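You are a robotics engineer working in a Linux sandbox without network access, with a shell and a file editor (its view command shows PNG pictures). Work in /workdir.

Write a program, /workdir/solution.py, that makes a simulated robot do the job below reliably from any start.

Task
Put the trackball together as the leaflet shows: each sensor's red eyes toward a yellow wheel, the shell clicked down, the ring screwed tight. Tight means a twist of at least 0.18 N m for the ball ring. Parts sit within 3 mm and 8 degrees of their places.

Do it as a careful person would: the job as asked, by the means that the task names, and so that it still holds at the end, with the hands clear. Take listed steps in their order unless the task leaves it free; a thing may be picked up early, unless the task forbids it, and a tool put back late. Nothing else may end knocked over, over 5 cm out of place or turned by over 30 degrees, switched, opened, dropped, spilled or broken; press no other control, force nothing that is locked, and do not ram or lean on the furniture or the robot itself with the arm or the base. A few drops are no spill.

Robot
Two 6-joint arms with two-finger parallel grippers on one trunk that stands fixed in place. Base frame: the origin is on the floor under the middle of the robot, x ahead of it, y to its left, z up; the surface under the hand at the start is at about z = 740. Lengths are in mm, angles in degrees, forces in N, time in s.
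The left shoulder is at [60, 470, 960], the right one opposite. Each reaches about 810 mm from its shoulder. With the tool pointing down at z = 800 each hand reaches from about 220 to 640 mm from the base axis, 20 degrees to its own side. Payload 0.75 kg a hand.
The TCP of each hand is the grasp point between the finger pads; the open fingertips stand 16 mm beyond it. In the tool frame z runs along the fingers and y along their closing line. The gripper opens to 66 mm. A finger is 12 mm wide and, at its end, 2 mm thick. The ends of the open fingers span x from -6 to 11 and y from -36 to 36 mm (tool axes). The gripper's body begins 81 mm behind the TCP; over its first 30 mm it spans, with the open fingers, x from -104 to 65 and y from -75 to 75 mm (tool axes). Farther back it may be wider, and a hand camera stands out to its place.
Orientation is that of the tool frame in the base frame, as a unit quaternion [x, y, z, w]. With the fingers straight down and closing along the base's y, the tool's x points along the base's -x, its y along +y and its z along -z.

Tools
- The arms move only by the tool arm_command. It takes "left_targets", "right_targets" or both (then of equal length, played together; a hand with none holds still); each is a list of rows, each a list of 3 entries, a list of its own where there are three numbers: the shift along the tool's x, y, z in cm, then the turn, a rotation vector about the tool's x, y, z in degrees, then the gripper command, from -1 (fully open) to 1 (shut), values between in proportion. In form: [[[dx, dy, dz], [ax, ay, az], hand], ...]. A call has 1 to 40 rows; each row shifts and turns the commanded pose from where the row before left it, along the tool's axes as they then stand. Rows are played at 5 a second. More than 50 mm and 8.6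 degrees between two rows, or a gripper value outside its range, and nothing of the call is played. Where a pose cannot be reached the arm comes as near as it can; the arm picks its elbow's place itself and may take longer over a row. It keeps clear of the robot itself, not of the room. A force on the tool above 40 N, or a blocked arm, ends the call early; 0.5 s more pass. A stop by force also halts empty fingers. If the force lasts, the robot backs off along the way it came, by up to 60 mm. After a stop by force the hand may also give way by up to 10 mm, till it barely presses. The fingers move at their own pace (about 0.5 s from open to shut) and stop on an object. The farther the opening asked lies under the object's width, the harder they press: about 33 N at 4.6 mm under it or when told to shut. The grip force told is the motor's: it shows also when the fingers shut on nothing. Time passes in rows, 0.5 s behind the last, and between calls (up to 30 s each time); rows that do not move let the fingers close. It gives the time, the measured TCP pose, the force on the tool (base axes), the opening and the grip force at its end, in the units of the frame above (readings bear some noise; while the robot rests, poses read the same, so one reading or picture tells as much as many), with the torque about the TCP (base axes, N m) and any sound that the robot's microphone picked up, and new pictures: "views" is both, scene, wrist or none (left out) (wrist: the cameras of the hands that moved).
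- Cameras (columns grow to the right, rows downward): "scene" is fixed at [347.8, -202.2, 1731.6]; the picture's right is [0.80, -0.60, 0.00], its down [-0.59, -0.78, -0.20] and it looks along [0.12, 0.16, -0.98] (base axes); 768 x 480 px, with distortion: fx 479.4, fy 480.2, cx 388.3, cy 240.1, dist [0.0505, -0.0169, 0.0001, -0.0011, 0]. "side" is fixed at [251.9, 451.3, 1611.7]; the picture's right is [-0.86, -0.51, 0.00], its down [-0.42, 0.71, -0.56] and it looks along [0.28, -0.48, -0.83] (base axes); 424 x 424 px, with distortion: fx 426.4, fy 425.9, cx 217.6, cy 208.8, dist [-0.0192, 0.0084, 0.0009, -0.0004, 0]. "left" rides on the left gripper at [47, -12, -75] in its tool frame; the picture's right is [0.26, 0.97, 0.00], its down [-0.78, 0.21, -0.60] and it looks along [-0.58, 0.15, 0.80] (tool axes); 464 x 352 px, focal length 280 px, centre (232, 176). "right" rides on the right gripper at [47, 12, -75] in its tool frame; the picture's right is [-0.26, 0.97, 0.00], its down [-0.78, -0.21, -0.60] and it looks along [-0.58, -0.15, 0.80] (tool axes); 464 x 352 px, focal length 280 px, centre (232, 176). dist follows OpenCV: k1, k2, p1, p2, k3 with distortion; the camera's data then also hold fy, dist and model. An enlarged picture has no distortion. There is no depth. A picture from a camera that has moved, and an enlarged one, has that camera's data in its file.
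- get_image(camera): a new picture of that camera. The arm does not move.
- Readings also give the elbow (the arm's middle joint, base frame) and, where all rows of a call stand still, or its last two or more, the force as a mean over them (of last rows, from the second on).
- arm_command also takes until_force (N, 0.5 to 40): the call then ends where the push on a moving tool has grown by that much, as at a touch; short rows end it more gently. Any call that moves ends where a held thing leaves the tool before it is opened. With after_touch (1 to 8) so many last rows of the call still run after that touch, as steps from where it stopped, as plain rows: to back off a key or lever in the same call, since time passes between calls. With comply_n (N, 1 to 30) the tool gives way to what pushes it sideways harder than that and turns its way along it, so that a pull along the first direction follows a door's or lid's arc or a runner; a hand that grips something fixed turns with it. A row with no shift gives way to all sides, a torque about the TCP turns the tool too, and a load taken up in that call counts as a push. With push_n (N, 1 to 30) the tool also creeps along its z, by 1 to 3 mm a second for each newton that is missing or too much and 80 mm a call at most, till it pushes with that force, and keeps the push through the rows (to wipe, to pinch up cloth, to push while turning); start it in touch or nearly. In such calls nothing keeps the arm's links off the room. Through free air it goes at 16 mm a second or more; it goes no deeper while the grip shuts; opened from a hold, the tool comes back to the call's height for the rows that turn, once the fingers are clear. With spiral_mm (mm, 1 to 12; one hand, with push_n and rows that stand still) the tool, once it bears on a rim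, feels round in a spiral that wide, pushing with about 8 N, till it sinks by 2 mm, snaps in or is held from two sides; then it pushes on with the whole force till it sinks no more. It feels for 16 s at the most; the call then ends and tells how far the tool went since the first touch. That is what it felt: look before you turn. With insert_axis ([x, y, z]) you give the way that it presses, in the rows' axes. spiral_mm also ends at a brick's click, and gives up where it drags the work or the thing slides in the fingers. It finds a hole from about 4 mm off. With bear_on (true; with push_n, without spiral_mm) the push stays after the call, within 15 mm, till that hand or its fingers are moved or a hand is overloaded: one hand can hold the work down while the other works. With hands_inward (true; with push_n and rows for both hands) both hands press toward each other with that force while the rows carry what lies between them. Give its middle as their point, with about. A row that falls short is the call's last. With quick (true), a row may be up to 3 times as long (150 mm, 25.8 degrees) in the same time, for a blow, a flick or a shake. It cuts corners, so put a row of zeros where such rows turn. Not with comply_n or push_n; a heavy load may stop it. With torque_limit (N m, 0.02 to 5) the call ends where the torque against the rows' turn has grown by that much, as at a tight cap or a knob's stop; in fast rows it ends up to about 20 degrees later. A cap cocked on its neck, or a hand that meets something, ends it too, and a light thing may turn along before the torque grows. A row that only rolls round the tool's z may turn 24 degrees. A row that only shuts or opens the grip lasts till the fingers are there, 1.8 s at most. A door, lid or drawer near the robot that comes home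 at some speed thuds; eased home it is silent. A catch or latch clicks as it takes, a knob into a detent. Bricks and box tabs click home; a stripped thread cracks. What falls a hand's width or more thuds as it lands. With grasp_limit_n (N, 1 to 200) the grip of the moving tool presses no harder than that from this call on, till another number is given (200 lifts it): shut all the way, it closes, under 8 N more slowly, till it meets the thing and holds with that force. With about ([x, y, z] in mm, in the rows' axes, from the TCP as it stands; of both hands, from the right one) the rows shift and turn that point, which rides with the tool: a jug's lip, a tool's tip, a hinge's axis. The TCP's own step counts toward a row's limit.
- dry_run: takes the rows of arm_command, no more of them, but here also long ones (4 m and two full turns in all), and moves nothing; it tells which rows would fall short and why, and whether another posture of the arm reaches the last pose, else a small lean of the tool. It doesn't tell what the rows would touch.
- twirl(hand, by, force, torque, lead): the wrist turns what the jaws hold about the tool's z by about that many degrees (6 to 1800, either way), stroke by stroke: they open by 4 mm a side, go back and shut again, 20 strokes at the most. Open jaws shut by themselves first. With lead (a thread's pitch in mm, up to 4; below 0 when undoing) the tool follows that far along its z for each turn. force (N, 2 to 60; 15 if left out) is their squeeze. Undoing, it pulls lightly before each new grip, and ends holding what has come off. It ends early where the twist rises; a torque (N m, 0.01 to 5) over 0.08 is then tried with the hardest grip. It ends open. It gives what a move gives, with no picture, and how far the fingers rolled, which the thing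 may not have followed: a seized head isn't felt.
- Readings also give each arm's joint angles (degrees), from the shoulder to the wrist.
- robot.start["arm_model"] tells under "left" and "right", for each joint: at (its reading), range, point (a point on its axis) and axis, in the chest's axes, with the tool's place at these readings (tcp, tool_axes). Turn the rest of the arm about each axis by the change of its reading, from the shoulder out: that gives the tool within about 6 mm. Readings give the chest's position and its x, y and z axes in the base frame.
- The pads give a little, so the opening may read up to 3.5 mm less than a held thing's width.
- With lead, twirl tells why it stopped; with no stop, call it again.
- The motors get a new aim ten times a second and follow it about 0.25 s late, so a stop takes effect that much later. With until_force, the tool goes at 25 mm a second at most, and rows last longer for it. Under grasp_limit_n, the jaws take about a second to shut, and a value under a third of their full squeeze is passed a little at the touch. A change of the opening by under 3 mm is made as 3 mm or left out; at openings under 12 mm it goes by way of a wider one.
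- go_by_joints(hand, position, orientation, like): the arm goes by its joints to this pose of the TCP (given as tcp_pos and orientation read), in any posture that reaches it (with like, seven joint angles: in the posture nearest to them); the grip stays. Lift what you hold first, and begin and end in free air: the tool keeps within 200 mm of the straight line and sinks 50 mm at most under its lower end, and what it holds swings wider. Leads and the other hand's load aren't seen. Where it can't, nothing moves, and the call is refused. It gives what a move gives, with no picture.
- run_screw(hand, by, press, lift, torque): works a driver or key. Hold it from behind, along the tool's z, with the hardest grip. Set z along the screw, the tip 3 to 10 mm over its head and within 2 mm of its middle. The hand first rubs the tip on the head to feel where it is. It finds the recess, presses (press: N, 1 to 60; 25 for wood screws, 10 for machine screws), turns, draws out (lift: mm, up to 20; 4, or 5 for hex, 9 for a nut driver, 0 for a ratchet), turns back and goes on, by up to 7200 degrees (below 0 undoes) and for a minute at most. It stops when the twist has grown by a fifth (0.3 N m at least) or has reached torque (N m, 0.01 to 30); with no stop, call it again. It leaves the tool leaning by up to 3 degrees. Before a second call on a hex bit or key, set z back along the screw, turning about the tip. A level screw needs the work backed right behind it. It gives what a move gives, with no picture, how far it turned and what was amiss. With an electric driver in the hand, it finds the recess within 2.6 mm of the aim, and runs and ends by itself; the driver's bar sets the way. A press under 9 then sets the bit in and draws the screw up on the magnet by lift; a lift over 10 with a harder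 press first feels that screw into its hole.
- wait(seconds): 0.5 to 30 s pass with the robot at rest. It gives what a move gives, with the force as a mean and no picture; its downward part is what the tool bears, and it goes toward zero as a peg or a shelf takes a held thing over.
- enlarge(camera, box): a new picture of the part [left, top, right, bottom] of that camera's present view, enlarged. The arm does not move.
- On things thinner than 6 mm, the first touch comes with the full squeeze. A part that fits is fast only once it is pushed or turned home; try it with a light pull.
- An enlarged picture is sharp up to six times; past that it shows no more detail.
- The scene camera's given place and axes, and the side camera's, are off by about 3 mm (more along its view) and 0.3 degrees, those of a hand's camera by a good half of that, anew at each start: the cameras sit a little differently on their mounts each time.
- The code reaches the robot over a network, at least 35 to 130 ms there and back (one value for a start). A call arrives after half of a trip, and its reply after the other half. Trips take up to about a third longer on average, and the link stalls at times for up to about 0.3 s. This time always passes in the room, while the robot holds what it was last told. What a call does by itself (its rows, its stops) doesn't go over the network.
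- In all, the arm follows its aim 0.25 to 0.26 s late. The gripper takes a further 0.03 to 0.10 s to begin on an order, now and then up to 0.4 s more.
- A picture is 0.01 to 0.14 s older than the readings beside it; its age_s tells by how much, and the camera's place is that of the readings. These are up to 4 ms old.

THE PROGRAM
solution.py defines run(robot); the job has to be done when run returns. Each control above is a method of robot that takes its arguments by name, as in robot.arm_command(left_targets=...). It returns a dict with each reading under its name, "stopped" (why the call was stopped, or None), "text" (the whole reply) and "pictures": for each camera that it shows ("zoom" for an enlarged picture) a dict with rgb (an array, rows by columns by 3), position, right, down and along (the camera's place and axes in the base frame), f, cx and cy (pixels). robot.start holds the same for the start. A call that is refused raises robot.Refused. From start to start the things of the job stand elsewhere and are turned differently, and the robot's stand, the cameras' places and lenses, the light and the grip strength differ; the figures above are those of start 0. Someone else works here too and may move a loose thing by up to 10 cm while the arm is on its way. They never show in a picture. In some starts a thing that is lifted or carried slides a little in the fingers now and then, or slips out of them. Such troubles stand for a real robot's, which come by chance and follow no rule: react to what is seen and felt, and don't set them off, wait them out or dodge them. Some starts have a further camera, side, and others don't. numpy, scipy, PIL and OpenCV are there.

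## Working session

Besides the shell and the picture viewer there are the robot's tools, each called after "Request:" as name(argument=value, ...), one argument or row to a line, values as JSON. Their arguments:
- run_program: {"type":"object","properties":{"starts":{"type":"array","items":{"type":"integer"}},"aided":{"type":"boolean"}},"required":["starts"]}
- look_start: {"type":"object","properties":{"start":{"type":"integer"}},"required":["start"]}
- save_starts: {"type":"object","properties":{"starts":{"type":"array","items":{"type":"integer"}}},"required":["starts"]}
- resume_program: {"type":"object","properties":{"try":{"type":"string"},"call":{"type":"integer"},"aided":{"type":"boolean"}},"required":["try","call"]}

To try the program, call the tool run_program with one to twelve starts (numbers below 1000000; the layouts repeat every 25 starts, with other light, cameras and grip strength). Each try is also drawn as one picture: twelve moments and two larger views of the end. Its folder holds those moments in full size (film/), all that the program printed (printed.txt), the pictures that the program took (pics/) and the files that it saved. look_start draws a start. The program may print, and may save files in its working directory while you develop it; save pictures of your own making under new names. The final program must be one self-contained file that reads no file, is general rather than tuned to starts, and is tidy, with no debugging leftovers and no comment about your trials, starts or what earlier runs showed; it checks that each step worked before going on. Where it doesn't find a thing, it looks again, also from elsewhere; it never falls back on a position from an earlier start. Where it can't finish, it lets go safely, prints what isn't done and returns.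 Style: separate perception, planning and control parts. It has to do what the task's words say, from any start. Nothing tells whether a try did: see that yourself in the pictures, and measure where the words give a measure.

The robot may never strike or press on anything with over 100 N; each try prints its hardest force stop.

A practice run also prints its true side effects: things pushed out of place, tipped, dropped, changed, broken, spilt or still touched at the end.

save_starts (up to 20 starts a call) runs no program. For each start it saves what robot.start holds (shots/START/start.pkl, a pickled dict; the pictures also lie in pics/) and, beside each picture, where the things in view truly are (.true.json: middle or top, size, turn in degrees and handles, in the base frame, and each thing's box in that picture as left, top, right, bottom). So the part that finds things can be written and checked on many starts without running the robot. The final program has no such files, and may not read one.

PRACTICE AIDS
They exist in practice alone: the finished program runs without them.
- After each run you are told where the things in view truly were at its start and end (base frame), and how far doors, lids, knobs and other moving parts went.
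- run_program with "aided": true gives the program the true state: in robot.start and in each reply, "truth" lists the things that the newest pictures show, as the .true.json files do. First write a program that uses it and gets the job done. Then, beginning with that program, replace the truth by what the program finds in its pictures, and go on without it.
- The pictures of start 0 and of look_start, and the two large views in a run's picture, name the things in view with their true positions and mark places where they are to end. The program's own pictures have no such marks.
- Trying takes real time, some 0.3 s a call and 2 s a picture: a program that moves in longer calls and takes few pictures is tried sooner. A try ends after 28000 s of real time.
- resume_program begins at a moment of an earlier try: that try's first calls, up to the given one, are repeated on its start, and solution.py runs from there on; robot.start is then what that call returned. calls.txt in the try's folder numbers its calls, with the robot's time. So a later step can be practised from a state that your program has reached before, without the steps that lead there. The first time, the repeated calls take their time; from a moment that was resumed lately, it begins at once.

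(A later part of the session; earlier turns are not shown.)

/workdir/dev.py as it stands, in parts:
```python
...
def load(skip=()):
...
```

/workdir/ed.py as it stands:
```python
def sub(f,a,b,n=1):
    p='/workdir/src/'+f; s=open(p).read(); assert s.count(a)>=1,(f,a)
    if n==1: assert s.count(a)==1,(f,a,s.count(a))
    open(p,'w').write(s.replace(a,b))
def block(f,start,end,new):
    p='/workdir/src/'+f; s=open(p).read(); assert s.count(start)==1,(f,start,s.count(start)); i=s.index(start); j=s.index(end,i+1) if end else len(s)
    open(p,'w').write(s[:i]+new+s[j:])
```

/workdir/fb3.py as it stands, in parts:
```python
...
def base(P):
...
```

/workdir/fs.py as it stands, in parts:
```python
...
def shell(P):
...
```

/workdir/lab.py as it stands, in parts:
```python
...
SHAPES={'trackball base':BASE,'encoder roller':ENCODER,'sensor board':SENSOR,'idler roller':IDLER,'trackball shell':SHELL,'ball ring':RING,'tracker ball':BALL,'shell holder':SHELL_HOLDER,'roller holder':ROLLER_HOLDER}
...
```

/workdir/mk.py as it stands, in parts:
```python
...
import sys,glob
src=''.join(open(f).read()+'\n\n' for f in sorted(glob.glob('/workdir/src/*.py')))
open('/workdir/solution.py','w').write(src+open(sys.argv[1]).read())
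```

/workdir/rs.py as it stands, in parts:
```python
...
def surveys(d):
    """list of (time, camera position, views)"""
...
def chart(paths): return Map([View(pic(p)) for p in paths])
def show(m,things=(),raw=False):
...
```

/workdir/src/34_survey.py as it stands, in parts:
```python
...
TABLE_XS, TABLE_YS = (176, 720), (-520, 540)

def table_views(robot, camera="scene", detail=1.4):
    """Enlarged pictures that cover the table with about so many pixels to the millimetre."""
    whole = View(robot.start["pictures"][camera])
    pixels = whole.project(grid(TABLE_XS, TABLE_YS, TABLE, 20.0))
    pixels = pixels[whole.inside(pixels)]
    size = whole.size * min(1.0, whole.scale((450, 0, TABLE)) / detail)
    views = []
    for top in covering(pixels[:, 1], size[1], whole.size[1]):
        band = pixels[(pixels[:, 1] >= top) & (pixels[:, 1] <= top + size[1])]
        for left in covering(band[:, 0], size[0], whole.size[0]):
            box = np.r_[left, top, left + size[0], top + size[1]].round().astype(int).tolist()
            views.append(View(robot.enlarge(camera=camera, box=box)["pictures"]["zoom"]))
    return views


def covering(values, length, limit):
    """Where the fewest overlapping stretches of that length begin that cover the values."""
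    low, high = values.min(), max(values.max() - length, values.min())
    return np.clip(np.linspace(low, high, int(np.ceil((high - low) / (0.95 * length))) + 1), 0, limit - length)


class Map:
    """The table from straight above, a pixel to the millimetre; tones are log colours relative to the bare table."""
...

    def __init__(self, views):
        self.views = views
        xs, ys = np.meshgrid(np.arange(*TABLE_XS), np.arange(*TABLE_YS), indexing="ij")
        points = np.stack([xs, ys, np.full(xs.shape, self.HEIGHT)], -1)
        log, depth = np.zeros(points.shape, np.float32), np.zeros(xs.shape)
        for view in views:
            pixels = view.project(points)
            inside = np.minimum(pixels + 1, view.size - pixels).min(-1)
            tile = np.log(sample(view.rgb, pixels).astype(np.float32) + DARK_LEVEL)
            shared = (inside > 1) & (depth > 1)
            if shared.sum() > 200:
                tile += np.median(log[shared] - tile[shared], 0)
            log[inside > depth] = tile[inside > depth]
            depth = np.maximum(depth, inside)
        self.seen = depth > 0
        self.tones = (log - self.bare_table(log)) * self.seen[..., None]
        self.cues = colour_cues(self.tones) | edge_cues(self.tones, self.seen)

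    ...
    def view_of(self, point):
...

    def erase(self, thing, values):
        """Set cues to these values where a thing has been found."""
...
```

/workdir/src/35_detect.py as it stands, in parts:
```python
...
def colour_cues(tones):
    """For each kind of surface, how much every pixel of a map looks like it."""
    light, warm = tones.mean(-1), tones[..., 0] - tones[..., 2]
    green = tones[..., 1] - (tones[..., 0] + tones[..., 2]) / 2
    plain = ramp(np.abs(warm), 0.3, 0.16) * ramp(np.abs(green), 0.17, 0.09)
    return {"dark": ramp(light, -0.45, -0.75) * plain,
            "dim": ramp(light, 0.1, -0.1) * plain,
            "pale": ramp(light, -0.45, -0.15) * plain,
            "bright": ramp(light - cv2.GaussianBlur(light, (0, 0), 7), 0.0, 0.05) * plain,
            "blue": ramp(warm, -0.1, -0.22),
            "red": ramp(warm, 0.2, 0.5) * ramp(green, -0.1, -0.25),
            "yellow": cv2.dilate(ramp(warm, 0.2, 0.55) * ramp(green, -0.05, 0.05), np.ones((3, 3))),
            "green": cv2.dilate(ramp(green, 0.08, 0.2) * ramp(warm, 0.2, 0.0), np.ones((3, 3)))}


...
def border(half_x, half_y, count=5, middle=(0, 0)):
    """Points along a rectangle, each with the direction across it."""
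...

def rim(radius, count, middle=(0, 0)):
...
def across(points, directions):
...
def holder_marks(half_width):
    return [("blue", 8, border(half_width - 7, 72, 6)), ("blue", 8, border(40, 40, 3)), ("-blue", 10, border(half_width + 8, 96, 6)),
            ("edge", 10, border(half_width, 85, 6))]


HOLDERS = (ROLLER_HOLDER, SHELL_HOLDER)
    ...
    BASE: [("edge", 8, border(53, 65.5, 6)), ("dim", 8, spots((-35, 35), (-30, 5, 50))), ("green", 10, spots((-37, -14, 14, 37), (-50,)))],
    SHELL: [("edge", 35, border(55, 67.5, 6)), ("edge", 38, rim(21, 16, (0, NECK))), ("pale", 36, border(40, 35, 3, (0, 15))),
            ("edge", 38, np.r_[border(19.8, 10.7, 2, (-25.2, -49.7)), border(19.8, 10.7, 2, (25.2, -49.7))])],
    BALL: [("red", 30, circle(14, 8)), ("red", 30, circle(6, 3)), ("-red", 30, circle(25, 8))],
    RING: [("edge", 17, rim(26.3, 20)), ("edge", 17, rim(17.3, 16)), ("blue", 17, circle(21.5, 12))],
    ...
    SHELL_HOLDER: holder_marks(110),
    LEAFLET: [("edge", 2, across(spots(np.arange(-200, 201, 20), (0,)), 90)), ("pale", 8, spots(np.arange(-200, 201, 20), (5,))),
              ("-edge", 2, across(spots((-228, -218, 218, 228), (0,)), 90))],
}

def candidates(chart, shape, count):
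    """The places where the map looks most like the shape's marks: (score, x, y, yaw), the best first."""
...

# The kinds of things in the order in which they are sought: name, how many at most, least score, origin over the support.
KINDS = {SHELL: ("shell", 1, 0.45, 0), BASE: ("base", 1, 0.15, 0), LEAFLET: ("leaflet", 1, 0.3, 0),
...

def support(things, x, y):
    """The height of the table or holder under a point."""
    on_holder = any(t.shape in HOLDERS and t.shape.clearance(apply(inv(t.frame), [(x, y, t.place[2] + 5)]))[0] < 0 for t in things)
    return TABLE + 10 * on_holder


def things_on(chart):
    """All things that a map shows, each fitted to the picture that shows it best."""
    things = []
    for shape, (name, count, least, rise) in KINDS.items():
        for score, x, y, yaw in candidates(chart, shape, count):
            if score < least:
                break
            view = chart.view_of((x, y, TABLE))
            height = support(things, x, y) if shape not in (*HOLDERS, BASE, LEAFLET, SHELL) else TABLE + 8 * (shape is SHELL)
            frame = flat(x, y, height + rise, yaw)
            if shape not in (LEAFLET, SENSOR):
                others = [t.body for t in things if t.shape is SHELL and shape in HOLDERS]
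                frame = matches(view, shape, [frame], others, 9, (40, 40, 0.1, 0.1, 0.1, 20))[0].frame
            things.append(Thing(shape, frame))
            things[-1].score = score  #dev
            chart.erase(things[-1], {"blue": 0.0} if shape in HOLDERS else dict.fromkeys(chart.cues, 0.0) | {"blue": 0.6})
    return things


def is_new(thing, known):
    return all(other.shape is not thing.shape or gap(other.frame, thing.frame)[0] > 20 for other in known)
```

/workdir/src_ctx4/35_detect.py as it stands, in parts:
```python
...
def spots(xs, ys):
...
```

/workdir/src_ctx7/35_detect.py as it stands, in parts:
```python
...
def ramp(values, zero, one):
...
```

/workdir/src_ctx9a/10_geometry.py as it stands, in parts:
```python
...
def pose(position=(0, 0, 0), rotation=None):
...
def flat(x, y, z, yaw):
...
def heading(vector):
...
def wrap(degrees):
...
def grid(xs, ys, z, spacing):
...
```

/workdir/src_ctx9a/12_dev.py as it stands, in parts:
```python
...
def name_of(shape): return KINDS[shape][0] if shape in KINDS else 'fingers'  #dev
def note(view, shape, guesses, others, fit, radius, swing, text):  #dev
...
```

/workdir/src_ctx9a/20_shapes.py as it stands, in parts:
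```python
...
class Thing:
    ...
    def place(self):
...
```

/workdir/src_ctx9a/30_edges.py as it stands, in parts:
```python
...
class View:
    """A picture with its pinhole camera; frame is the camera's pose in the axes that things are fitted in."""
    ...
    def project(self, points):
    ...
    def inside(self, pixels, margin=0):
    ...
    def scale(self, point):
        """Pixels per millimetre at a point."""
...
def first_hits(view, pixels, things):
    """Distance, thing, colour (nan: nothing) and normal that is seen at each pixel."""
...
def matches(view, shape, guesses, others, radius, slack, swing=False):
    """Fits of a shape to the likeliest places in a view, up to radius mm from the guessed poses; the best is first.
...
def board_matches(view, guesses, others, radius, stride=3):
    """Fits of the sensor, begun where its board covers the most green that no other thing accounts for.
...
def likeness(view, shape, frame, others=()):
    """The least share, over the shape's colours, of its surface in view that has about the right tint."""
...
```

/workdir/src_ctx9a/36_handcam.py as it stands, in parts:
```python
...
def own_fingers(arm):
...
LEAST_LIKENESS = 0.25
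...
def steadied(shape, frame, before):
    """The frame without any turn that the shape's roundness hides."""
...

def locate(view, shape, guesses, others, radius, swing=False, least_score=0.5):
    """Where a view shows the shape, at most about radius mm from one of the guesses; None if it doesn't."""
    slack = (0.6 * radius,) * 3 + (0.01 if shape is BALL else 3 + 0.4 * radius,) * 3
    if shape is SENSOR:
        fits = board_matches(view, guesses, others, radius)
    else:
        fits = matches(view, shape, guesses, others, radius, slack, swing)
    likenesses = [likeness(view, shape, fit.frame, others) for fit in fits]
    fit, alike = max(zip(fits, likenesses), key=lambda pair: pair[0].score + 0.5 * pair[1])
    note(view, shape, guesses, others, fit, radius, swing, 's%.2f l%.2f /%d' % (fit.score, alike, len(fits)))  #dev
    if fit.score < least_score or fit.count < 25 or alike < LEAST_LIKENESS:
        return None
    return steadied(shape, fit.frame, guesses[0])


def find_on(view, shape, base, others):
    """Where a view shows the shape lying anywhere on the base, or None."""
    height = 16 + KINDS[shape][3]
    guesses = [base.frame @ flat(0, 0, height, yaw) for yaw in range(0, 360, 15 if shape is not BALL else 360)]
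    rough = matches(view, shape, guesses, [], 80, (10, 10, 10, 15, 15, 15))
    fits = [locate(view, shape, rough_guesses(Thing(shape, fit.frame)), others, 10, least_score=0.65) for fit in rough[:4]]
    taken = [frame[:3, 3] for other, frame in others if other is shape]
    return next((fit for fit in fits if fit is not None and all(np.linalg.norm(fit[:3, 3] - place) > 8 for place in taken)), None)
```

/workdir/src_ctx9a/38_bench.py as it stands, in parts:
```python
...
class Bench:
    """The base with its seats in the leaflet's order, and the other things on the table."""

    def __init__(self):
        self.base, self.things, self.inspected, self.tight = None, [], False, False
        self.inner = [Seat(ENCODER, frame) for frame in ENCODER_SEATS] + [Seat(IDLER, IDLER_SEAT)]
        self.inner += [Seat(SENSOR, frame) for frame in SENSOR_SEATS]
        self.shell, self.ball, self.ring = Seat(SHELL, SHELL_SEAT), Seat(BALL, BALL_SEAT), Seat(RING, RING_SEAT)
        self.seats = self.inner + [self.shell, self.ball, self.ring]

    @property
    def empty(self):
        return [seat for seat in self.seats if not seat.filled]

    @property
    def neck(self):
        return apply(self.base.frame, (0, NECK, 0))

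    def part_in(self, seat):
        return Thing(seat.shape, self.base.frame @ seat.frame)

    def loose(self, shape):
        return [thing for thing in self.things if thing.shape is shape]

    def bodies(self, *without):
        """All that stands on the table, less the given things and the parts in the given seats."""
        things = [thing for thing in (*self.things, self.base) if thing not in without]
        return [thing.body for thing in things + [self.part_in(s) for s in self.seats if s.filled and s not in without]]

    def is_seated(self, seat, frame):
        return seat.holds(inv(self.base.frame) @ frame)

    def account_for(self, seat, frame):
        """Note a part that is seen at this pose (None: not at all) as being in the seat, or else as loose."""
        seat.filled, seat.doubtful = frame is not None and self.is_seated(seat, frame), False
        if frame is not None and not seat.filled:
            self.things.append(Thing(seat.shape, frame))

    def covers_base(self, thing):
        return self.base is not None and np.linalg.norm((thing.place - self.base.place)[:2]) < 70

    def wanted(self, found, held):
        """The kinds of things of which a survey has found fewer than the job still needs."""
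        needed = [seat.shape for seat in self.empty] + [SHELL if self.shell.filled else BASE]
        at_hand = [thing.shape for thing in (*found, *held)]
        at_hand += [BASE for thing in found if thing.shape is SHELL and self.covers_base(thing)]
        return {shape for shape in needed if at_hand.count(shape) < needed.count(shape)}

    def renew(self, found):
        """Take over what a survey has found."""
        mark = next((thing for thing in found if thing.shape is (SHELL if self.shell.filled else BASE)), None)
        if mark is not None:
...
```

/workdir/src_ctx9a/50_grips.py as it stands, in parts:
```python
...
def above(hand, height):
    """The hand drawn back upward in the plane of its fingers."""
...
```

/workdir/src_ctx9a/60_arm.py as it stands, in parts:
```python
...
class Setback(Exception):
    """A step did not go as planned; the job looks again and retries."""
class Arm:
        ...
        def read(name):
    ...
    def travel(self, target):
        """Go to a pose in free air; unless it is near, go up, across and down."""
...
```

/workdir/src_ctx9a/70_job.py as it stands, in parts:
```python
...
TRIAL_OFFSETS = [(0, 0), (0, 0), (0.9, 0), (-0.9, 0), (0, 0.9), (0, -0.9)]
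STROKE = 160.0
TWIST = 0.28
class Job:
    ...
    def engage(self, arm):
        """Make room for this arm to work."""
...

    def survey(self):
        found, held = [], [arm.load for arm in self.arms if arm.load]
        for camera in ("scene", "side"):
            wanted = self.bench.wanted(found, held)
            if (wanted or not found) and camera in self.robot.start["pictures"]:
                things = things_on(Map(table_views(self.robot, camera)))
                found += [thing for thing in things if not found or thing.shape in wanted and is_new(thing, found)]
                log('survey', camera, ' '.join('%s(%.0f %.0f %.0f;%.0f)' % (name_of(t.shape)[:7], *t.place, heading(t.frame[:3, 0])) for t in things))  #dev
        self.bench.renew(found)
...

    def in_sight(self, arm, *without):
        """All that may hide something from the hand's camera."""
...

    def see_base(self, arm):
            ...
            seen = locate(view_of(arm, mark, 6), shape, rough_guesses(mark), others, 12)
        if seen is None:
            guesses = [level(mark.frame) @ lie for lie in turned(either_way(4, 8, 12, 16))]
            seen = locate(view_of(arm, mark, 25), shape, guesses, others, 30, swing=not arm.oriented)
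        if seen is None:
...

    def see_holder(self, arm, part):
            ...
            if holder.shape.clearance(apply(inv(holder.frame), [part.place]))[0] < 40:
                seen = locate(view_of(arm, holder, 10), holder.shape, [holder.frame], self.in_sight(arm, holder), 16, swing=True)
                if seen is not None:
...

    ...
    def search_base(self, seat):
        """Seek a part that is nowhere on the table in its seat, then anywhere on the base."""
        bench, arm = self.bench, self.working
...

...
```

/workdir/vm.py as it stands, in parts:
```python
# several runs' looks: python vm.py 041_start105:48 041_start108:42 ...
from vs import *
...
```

```bash
cd /workdir; export OMP_NUM_THREADS=1 OPENBLAS_NUM_THREADS=1; python - <<'E'
from ed import *
import re,glob
sub('35_detect.py','''            "blue": ramp(warm, -0.1, -0.22),''','''            "blue": ramp(warm, -0.1, -0.22),
            "holder": ramp(warm, -0.1, -0.22),''')
sub('35_detect.py','''    return [("blue", 8, border(half_width - 7, 72, 6)), ("blue", 8, border(40, 40, 3)), ("-blue", 10, border(half_width + 8, 96, 6)),
            ("edge", 10, border(half_width, 85, 6))]''','''    return [("holder", 8, border(half_width - 7, 72, 6)), ("holder", 8, border(40, 40, 3)),
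            ("-holder", 10, border(half_width + 8, 96, 6)), ("edge", 10, border(half_width, 85, 6))]''')
sub('35_detect.py','''("edge", 38, rim(21, 16, (0, NECK))), ("pale", 36, border(40, 35, 3, (0, 15))),
''','''("pale", 36, border(40, 35, 3, (0, 15))),
            ("edge", 40, np.r_[rim(20.5, 12, (0, NECK)), rim(25, 12, (0, NECK))]),
''')
sub('35_detect.py','''("pale", 8, spots(np.arange(-200, 201, 20), (5,))),
''','''("pale", 8, spots(np.arange(-200, 201, 20), (5,))),
              ("-blue", 0, spots(np.arange(-200, 201, 20), (-8,))),
''')
block('35_detect.py','# The kinds of things in the order','def support(','''# The kinds of things in the order in which they are sought; sure is the score from which a find is trusted,
# rise the height of the thing's origin over what it lies on.
Kind = collections.namedtuple("Kind", "name count sure rise")
KINDS = {SHELL: Kind("shell", 1, 0.1, 0), BASE: Kind("base", 1, 0.4, 0), LEAFLET: Kind("leaflet", 1, 0.45, 0),
         ROLLER_HOLDER: Kind("roller holder", 1, 0.45, 0), SHELL_HOLDER: Kind("shell holder", 1, 0.12, 0),
         BALL: Kind("ball", 1, 0.4, 19), RING: Kind("ring", 1, 0.35, 0), ENCODER: Kind("encoder roller", 2, 0.6, 8),
         SENSOR: Kind("sensor", 2, 0.6, 12), IDLER: Kind("idler roller", 1, 0.13, 6)}
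FIXTURES = (*HOLDERS, LEAFLET)
LEAST_TRUST = 0.35


''')
block('35_detect.py','def things_on(','def is_new(','''def things_on(chart):
    """What a map shows or may show, as (trust, thing), each fitted to the best picture of it; a trust of 1 is sure."""
    sightings, things = [], []
    for shape, kind in KINDS.items():
        for rank, (score, x, y, yaw) in enumerate(candidates(chart, shape, kind.count + 2)):
            trust = score / kind.sure if rank < kind.count else min(score / kind.sure, 0.8)
            if trust < (1 if shape in FIXTURES else LEAST_TRUST):
                break
            height = TABLE + 8 * (shape is SHELL) if shape in (*FIXTURES, BASE, SHELL) else support(things, x, y)
            frame = flat(x, y, height + kind.rise, yaw)
            if shape not in (LEAFLET, SENSOR):
                others = [thing.body for thing in things if thing.shape is SHELL and shape in HOLDERS]
                frame = matches(chart.view_of(frame[:3, 3]), shape, [frame], others, 9, (40, 40, 0.1, 0.1, 0.1, 20))[0].frame
            sightings.append((trust, Thing(shape, frame)))
            if trust >= 1:
                things.append(sightings[-1][1])
                chart.erase(things[-1], {"holder": 0.0} if shape in HOLDERS else dict.fromkeys(chart.cues, 0.0) | {"holder": 0.6})
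    return sightings


''')
block('35_detect.py','def is_new(',None,'''def is_same(thing, other):
    return thing.shape is other.shape and gap(thing.frame, other.frame)[0] < 20
''')
for f in glob.glob('src/*.py'):
    s=open(f).read(); s2=re.sub(r'KINDS\[([^\]]*(?:\[0\])?[^\]]*)\]\[0\]',r'KINDS[\1].name',s).replace('KINDS[shape][3]','KINDS[shape].rise')
    if s2!=s: open(f,'w').write(s2)
block('38_bench.py','    def wanted(self',None,'''    @property
    def mark(self):
        """The shape by which the base is known from above."""
        return SHELL if self.shell.filled else BASE

    def spare(self, shape, held):
        """How many things of a kind should be in sight on the table."""
        used = [seat.shape for seat in self.seats if seat.filled] + [thing.shape for thing in held] + [BASE] * self.shell.filled
        return 1 if shape is self.mark else KINDS[shape].count - used.count(shape)

    def lacking(self, sightings, held):
        """The kinds of parts of which too few have been seen for sure."""
        sure = [thing.shape for trust, thing in sightings if trust >= 1]
        sure += [BASE for trust, thing in sightings if trust >= 1 and thing.shape is SHELL and self.covers_base(thing)]
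        return {shape for shape in KINDS if shape not in FIXTURES and sure.count(shape) < self.spare(shape, held)}

    def renew(self, sightings, held):
        """Take over the sure sightings, and as many of the others and of the things known before as are lacking."""
        known = self.things + ([self.part_in(self.shell) if self.shell.filled else self.base] if self.base else [])
        rated = [(trust * 0.3 ** sum(is_same(thing, missed) for missed in self.missed), thing)
                 for trust, thing in sightings + [(0.9, thing) for thing in known]]
        found = []
        for trust, thing in sorted(rated, key=lambda sighting: -sighting[0]):
            alike = [other for other in found if other.shape is thing.shape]
            most = KINDS[thing.shape].count if trust >= 1 else self.spare(thing.shape, held)
            if trust >= LEAST_TRUST and len(alike) < most and not any(is_same(thing, other) for other in alike):
                found.append(thing)
        mark = next((thing for thing in found if thing.shape is self.mark), None)
        if mark is not None:
            self.base = Thing(BASE, flat(*mark.place[:2], TABLE, heading(mark.frame[:3, 0])))
        self.things = [thing for thing in found if thing is not mark]
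''')
sub('38_bench.py','''        self.base, self.things, self.inspected, self.tight = None, [], False, False
''','''        self.base, self.things, self.missed = None, [], []
        self.inspected = self.tight = False
''')
sub('38_bench.py','''and the other things on the table."""''','''the other things on the table, and those that a close look has missed."""''')
block('70_job.py','    def survey(self):','    def in_sight(','''    @property
    def held(self):
        return [arm.load for arm in self.arms if arm.load]

    def survey(self):
        """Find the things with the fixed cameras, and the base with the hands' if these don't show it."""
        bench, sightings = self.bench, []
        for camera in ("scene", "side"):
            wanted = bench.lacking(sightings, self.held) if sightings else KINDS
            if wanted and camera in self.robot.start["pictures"]:
                views = table_views(self.robot, camera, View(self.robot.start["pictures"][camera]))
                sightings += [(trust, thing) for trust, thing in things_on(Map(views)) if thing.shape in wanted]
                log('survey', camera, ' '.join('%s(%.0f %.0f %.0f;%.0f)%.1f' % (name_of(t.shape)[:8], *t.place, heading(t.frame[:3, 0]), c) for c, t in sightings))  #dev
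        bench.renew(sightings, self.held)
        if bench.base is None:
            self.search_table(BASE)

    def search_table(self, shape):
        """Seek a thing from several places high over the table with the hands' cameras."""
        for arm in [arm for arm in self.arms if not arm.load]:
            self.engage(arm)
            for x, y in OUTLOOKS:
                arm.asked = FULL_OPENING
                arm.travel(pose((x, arm.sign * y, TABLE + 250), DOWN))
                views = table_views(self.robot, arm.side, View(self.robot.start["pictures"][arm.side], arm.hand @ arm.mount))
                sightings = [(trust, thing) for trust, thing in things_on(Map(views, own_fingers(arm))) if thing.shape is shape]
                log('survey', arm.side, ' '.join('%s(%.0f %.0f %.0f;%.0f)%.1f' % (name_of(t.shape)[:8], *t.place, heading(t.frame[:3, 0]), c) for c, t in sightings))  #dev
                if any(trust >= 1 for trust, _ in sightings):
                    self.bench.renew(sightings, self.held)
                    return
        self.bench.missed = []
        raise Setback(f"no {KINDS[shape].name} is to be seen")

''')
sub('70_job.py','''        raise Setback(f"no {KINDS[seat.shape].name} is to be seen")
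''','''        self.search_table(seat.shape)
''')
sub('70_job.py','''then anywhere on the base."""''','''then anywhere on the base, then on the table again."""''')
sub('70_job.py','''        if seen is None:
            raise Setback(f"the {KINDS[part.shape].name} is not where it was")''','''        if seen is None:
            self.bench.missed.append(part)
            raise Setback(f"the {KINDS[part.shape].name} is not where it was")''')
sub('70_job.py','''STROKE = 160.0''','''OUTLOOKS = [(400, 120), (400, 320), (250, 220)]
STROKE = 160.0''')
block('34_survey.py','def table_views(','def covering(','''def table_views(robot, camera, whole, detail=1.4):
    """Enlarged parts of a camera's whole view that cover the table with about so many pixels to the millimetre."""
    points = grid(TABLE_XS, TABLE_YS, TABLE, 20.0)
    points = points[whole.inside(whole.project(points))]
    pixels, size = whole.project(points), whole.size * min(1.0, whole.scale(np.median(points, 0)) / detail)
    views = []
    for top in covering(pixels[:, 1], size[1], whole.size[1]):
        band = pixels[(pixels[:, 1] >= top) & (pixels[:, 1] <= top + size[1])]
        for left in covering(band[:, 0], size[0], whole.size[0]):
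            box = np.r_[left, top, left + size[0], top + size[1]].round().astype(int).tolist()
            picture = robot.enlarge(camera=camera, box=box)["pictures"]["zoom"]
            views.append(View(picture, whole.frame))
    return views


''')
sub('34_survey.py','''    def __init__(self, views):
''','''    def __init__(self, views, in_the_way=()):
''')
sub('34_survey.py','''        self.seen = depth > 0
''','''        hidden = first_hits(views[0], views[0].project(points).reshape(-1, 2), in_the_way)[1].reshape(depth.shape) >= 0
        self.seen = (depth > 0) & ~hidden
''')
sub('70_job.py','''self.in_sight(arm, holder), 16, swing=True)''','''self.in_sight(arm, holder), 16, True, least_count=200)''')
block('36_handcam.py','def locate(','def find_on(','''def locate(view, shape, guesses, others, radius, swing=False, least_score=0.5, least_count=25):
    """Where a view shows the shape, at most about radius mm from one of the guesses; None if it doesn't."""
    if shape is SENSOR:
        fits, least_score = board_matches(view, guesses, others, radius), max(least_score, 0.56)
    else:
        slack = (0.6 * radius,) * 3 + (0.01 if shape is BALL else 3 + 0.4 * radius,) * 3
        fits = matches(view, shape, guesses, others, radius, slack, swing)
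    likenesses = [likeness(view, shape, fit.frame, others) for fit in fits]
    fit, alike = max(zip(fits, likenesses), key=lambda pair: pair[0].score + 0.5 * pair[1])
    note(view, shape, guesses, others, fit, radius, swing, 's%.2f l%.2f /%d' % (fit.score, alike, len(fits)))  #dev
    if fit.score < least_score or fit.count < least_count or alike < LEAST_LIKENESS and (fit.score < 0.85 or fit.count < 100):
        return None
    return steadied(shape, fit.frame, guesses[0])


''')
E
grep -n "KINDS\[" src/*.py | grep -v "\.name\|\.count\|\.rise"
cat > td.py <<'E'
from sv import *
import collections,rs
INV={v:k for k,v in SHAPES.items()}; INV[LEAFLET]='trackball leaflet'
D=pickle.load(open('ds.pkl','rb')); R=collections.defaultdict(list); ims=[]
for key,(tiles,T) in D.items():
    m=Map([View(p) for p in tiles]); S=things_on(m); B=Bench(); lack=B.lacking(S,[]); B.renew(S,[]); F=B.things+[B.base]; tr={id(t):c for c,t in S}
    if lack: print(key,'lacks',[KINDS[s].name for s in lack])
    b=[t for t in T if t['name']=='trackball base'][0]; e=B.base.place[:2]-b['centre'][:2]
    for sh,k in KINDS.items():
        n=sum(f.shape is sh for f in F)
        if n!=k.count: print(key,k.name,n)
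    for f in F:
        c=tr.get(id(f),9)
        if f.shape is LEAFLET: R['leaflet'].append((c,key)); continue
        t=min([t for t in T if t['name']==INV[f.shape]],key=lambda t:np.hypot(*(t['centre'][:2]-f.place[:2]))); d=np.hypot(*(t['centre'][:2]+e-f.place[:2])); dy=wrap(heading(f.frame[:3,0])-t['yaw'])
        if f.shape in(BALL,RING): dy=0
        if f.shape in (IDLER,SENSOR): dy=wrap(2*dy)/2
        R[KINDS[f.shape].name].append((c,key))
        if d>7 or abs(dy)>7: print(key,KINDS[f.shape].name,'off %.0f %.0f'%(d,dy))
    for c,t in S:
        if t not in F and t.shape is not BASE and c>.5: R['extra '+KINDS[t.shape].name].append((-c,key))
    ims.append(cv2.resize(rs.show(m,F)[:420,80:1000],None,fx=.33,fy=.33,interpolation=cv2.INTER_AREA))
for k,v in R.items(): print(k,len(v),' '.join('%s:%.1f'%(b,a) for a,b in sorted(v)[:6]))
while len(ims)%6: ims.append(ims[0]*0)
cv2.imwrite('v/a.jpg',np.vstack([np.hstack(ims[i:i+6]) for i in range(0,len(ims),6)]))
E
time python td.py
```

```text
3 idler roller off 2 -7
4 encoder roller off 4 9
5 encoder roller off 2 9
14 sensor off 4 -10
103 idler roller off 1 -7
idler roller 37 12:1.2 21:2.1 13:2.3 6:2.3 23:2.4 126:2.6
shell 37 117:2.8 16:2.8 17:3.0 12:3.1 15:3.1 111:3.2
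shell holder 37 12:1.7 11:2.1 1:2.2 126:2.2 119:2.3 19:2.5
ball 37 13:2.5 14:2.5 126:2.5 12:2.5 111:2.5 19:2.5
roller holder 37 3:1.5 103:1.5 14:1.5 8:1.5 4:1.6 7:1.6
sensor 74 117:1.6 18:1.6 109:1.7 20:1.7 118:1.7 13:1.7
encoder roller 74 113:1.5 118:1.6 21:1.6 6:1.6 103:1.6 3:1.6
ring 37 16:1.3 11:1.6 14:1.6 22:1.6 0:1.7 12:1.7
leaflet 37 12:1.2 0:1.3 19:1.4 119:1.4 109:1.4 100:1.5
base 37 0:9.0 1:9.0 10:9.0 100:9.0 103:9.0 107:9.0
extra ring 2 5:-0.7 1:-0.5
extra sensor 9 12:-0.8 3:-0.8 4:-0.8 3:-0.8 10:-0.7 12:-0.6
extra idler roller 11 100:-0.8 100:-0.8 107:-0.8 18:-0.8 18:-0.8 111:-0.7
extra encoder roller 2 17:-0.8 117:-0.5
real	2m32.304s
user	2m33.202s
sys	0m1.658s
```

View /workdir/v/a.jpg

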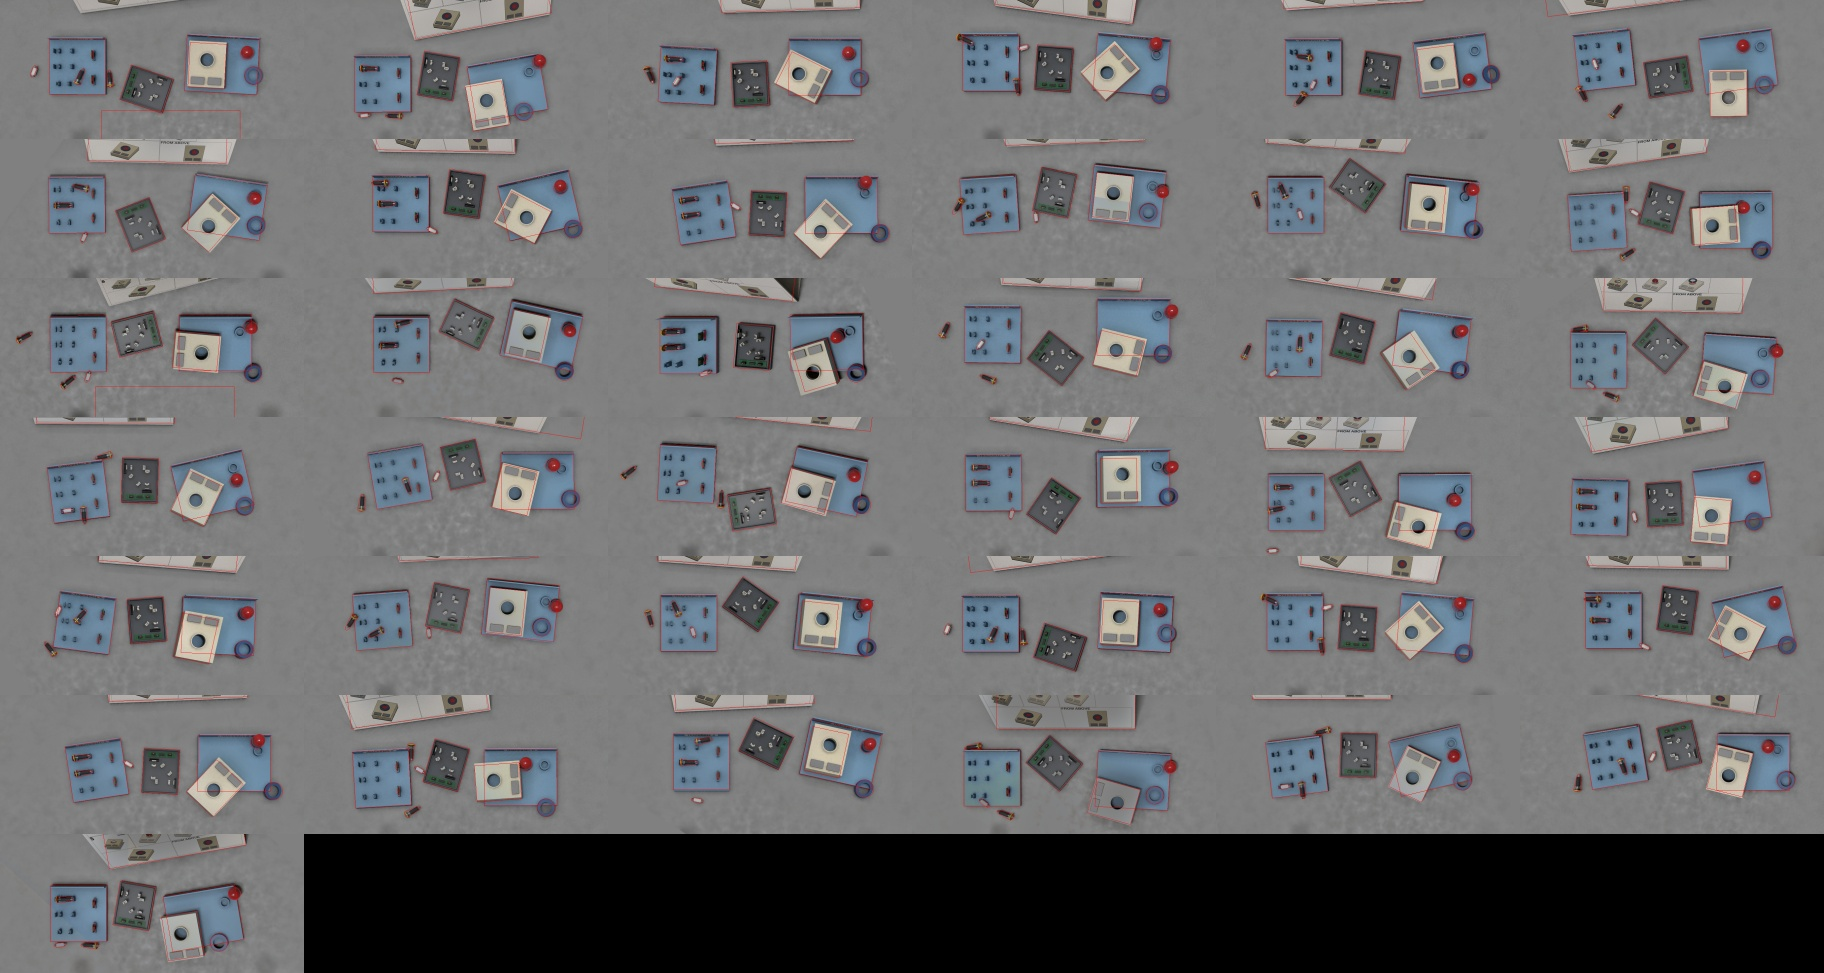

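```bash
cd /workdir; export OMP_NUM_THREADS=1 OPENBLAS_NUM_THREADS=1; python - <<'E'
from ed import *
block('35_detect.py','    LEAFLET: [("edge"','}\n\n\ndef candidates','''    LEAFLET: [("edge", 2, across(spots(range(-200, 201, 20), (0,)), 90)), ("-edge", 2, across(spots((-228, -218, 218, 228), (0,)), 90)),
              ("pale", 8, spots(range(-200, 201, 20), (5,))), ("pale", 0, spots(range(-200, 201, 20), (-25,)))],
''')
E
cat > t2.py <<'E'
from sv import *
import rs
D=pickle.load(open('ds.pkl','rb'))
print(' '.join('%s:%s'%(k,','.join('%.2f@%d'%c[:2] for c in candidates(Map([View(p) for p in D[k][0]]),LEAFLET,1))) for k in D))
ims=[]
for run in ('041_start126','041_start108','041_start113','041_start103','041_start105'):
    S=[s for s in rs.surveys('runs/'+run) if len(s[2])>=4]
    for s in S[-2:]:
        m=rs.chart(s[2]); F=things_on(m); print(run[-3:],int(s[0]),' '.join('%s(%.0f %.0f)%.1f'%(name_of(t.shape)[:7],*t.place[:2],c) for c,t in F if c>.5))
        im=rs.show(m,[t for c,t in F if c>=1]); cv2.putText(im,'%s t%d'%(run[-3:],s[0]),(85,30),0,1,(0,0,255),2); ims.append(cv2.resize(im[:,80:1000],None,fx=.5,fy=.5,interpolation=cv2.INTER_AREA))
while len(ims)%4: ims.append(ims[0]*0)
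cv2.imwrite('v/a.jpg',np.vstack([np.hstack(ims[i:i+4]) for i in range(0,len(ims),4)]))
E
time python t2.py
```

```text
0:0.59@695 1:0.90@641 2:0.93@689 3:0.92@677 4:0.86@704 5:0.73@695 6:0.89@650 7:0.90@683 8:0.79@710 9:0.87@707 10:0.86@692 11:0.83@650 12:0.50@680 13:0.89@683 14:0.80@671 15:0.71@695 16:0.82@686 17:0.81@617 18:0.96@701 19:0.63@686 20:0.70@698 21:0.89@683 22:0.84@620 23:0.93@650 24:0.95@689 109:0.65@710 110:0.93@692 100:0.68@695 103:0.92@665 107:0.94@686 108:0.96@707 111:0.90@647 113:0.95@683 117:0.82@617 118:0.85@707 119:0.64@686 126:0.86@650
126 -1 shell(291 41)3.4 leaflet(650 -79)1.9 roller (481 222)2.0 shell h(465 -158)6.1 ring(391 -204)2.0 sensor(437 169)0.6 sensor(514 168)0.5
126 -1 shell h(473 193)1.9 ring(392 -215)2.1 sensor(427 172)1.0 sensor(390 -125)0.9 sensor(493 171)0.8 sensor(408 -49)0.7 idler r(260 23)1.3 idler r(531 -146)0.8 idler r(644 -45)0.8
108 -1 shell(437 -191)4.5 base(319 31)2.1 leaflet(707 -82)2.1 roller (489 165)1.9 shell h(512 -250)3.6 ball(576 -319)2.5 ring(429 -370)2.3 sensor(300 239)1.7
108 -1 shell(437 -191)4.5 base(319 31)2.1 leaflet(707 -82)2.1 roller (489 165)1.9 shell h(512 -250)3.6 ball(576 -319)2.5 ring(428 -370)2.3 sensor(300 239)1.7
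113 -1 shell(546 -202)4.3 base(295 21)1.0 leaflet(683 44)2.1 shell h(541 -247)4.3 ball(563 -325)2.5 ring(435 -317)2.0 encoder(308 -1)1.7 sensor(354 109)1.7 sensor(294 -32)1.6 sensor(248 -5)0.8 sensor(266 -17)0.8 idler r(198 -363)0.5
113 -1 shell(548 -207)3.7 base(297 14)1.1 leaflet(683 44)2.0 shell h(543 -254)3.5 ball(564 -330)2.5 ring(435 -320)2.0 sensor(346 113)1.7
103 1266 shell(490 -140)3.9 base(281 30)2.3 leaflet(665 -4)2.1 roller (518 220)1.8 shell h(512 -204)2.9 ball(569 -275)2.5 ring(422 -291)2.1
103 -1 shell(489 -140)3.8 base(281 30)2.2 leaflet(665 -4)2.1 roller (518 220)1.8 shell h(512 -204)2.9 ball(569 -275)2.5 ring(422 -292)2.1
105 756 shell(429 -170)4.3 base(300 24)2.3 leaflet(695 104)1.9 roller (530 200)2.0 shell h(525 -202)3.7 ball(569 -215)2.5 ring(455 -278)2.1 ring(571 -265)0.6 idler r(178 384)0.8
105 880 shell(429 -170)4.3 base(300 24)2.3 leaflet(695 104)1.9 roller (530 200)2.0 shell h(525 -202)3.7 ball(569 -215)2.5 ring(455 -278)2.1 ring(564 -262)0.6 idler r(180 382)0.6 idler r(233 356)0.5
real	1m21.394s
user	1m20.174s
sys	0m2.611s
```

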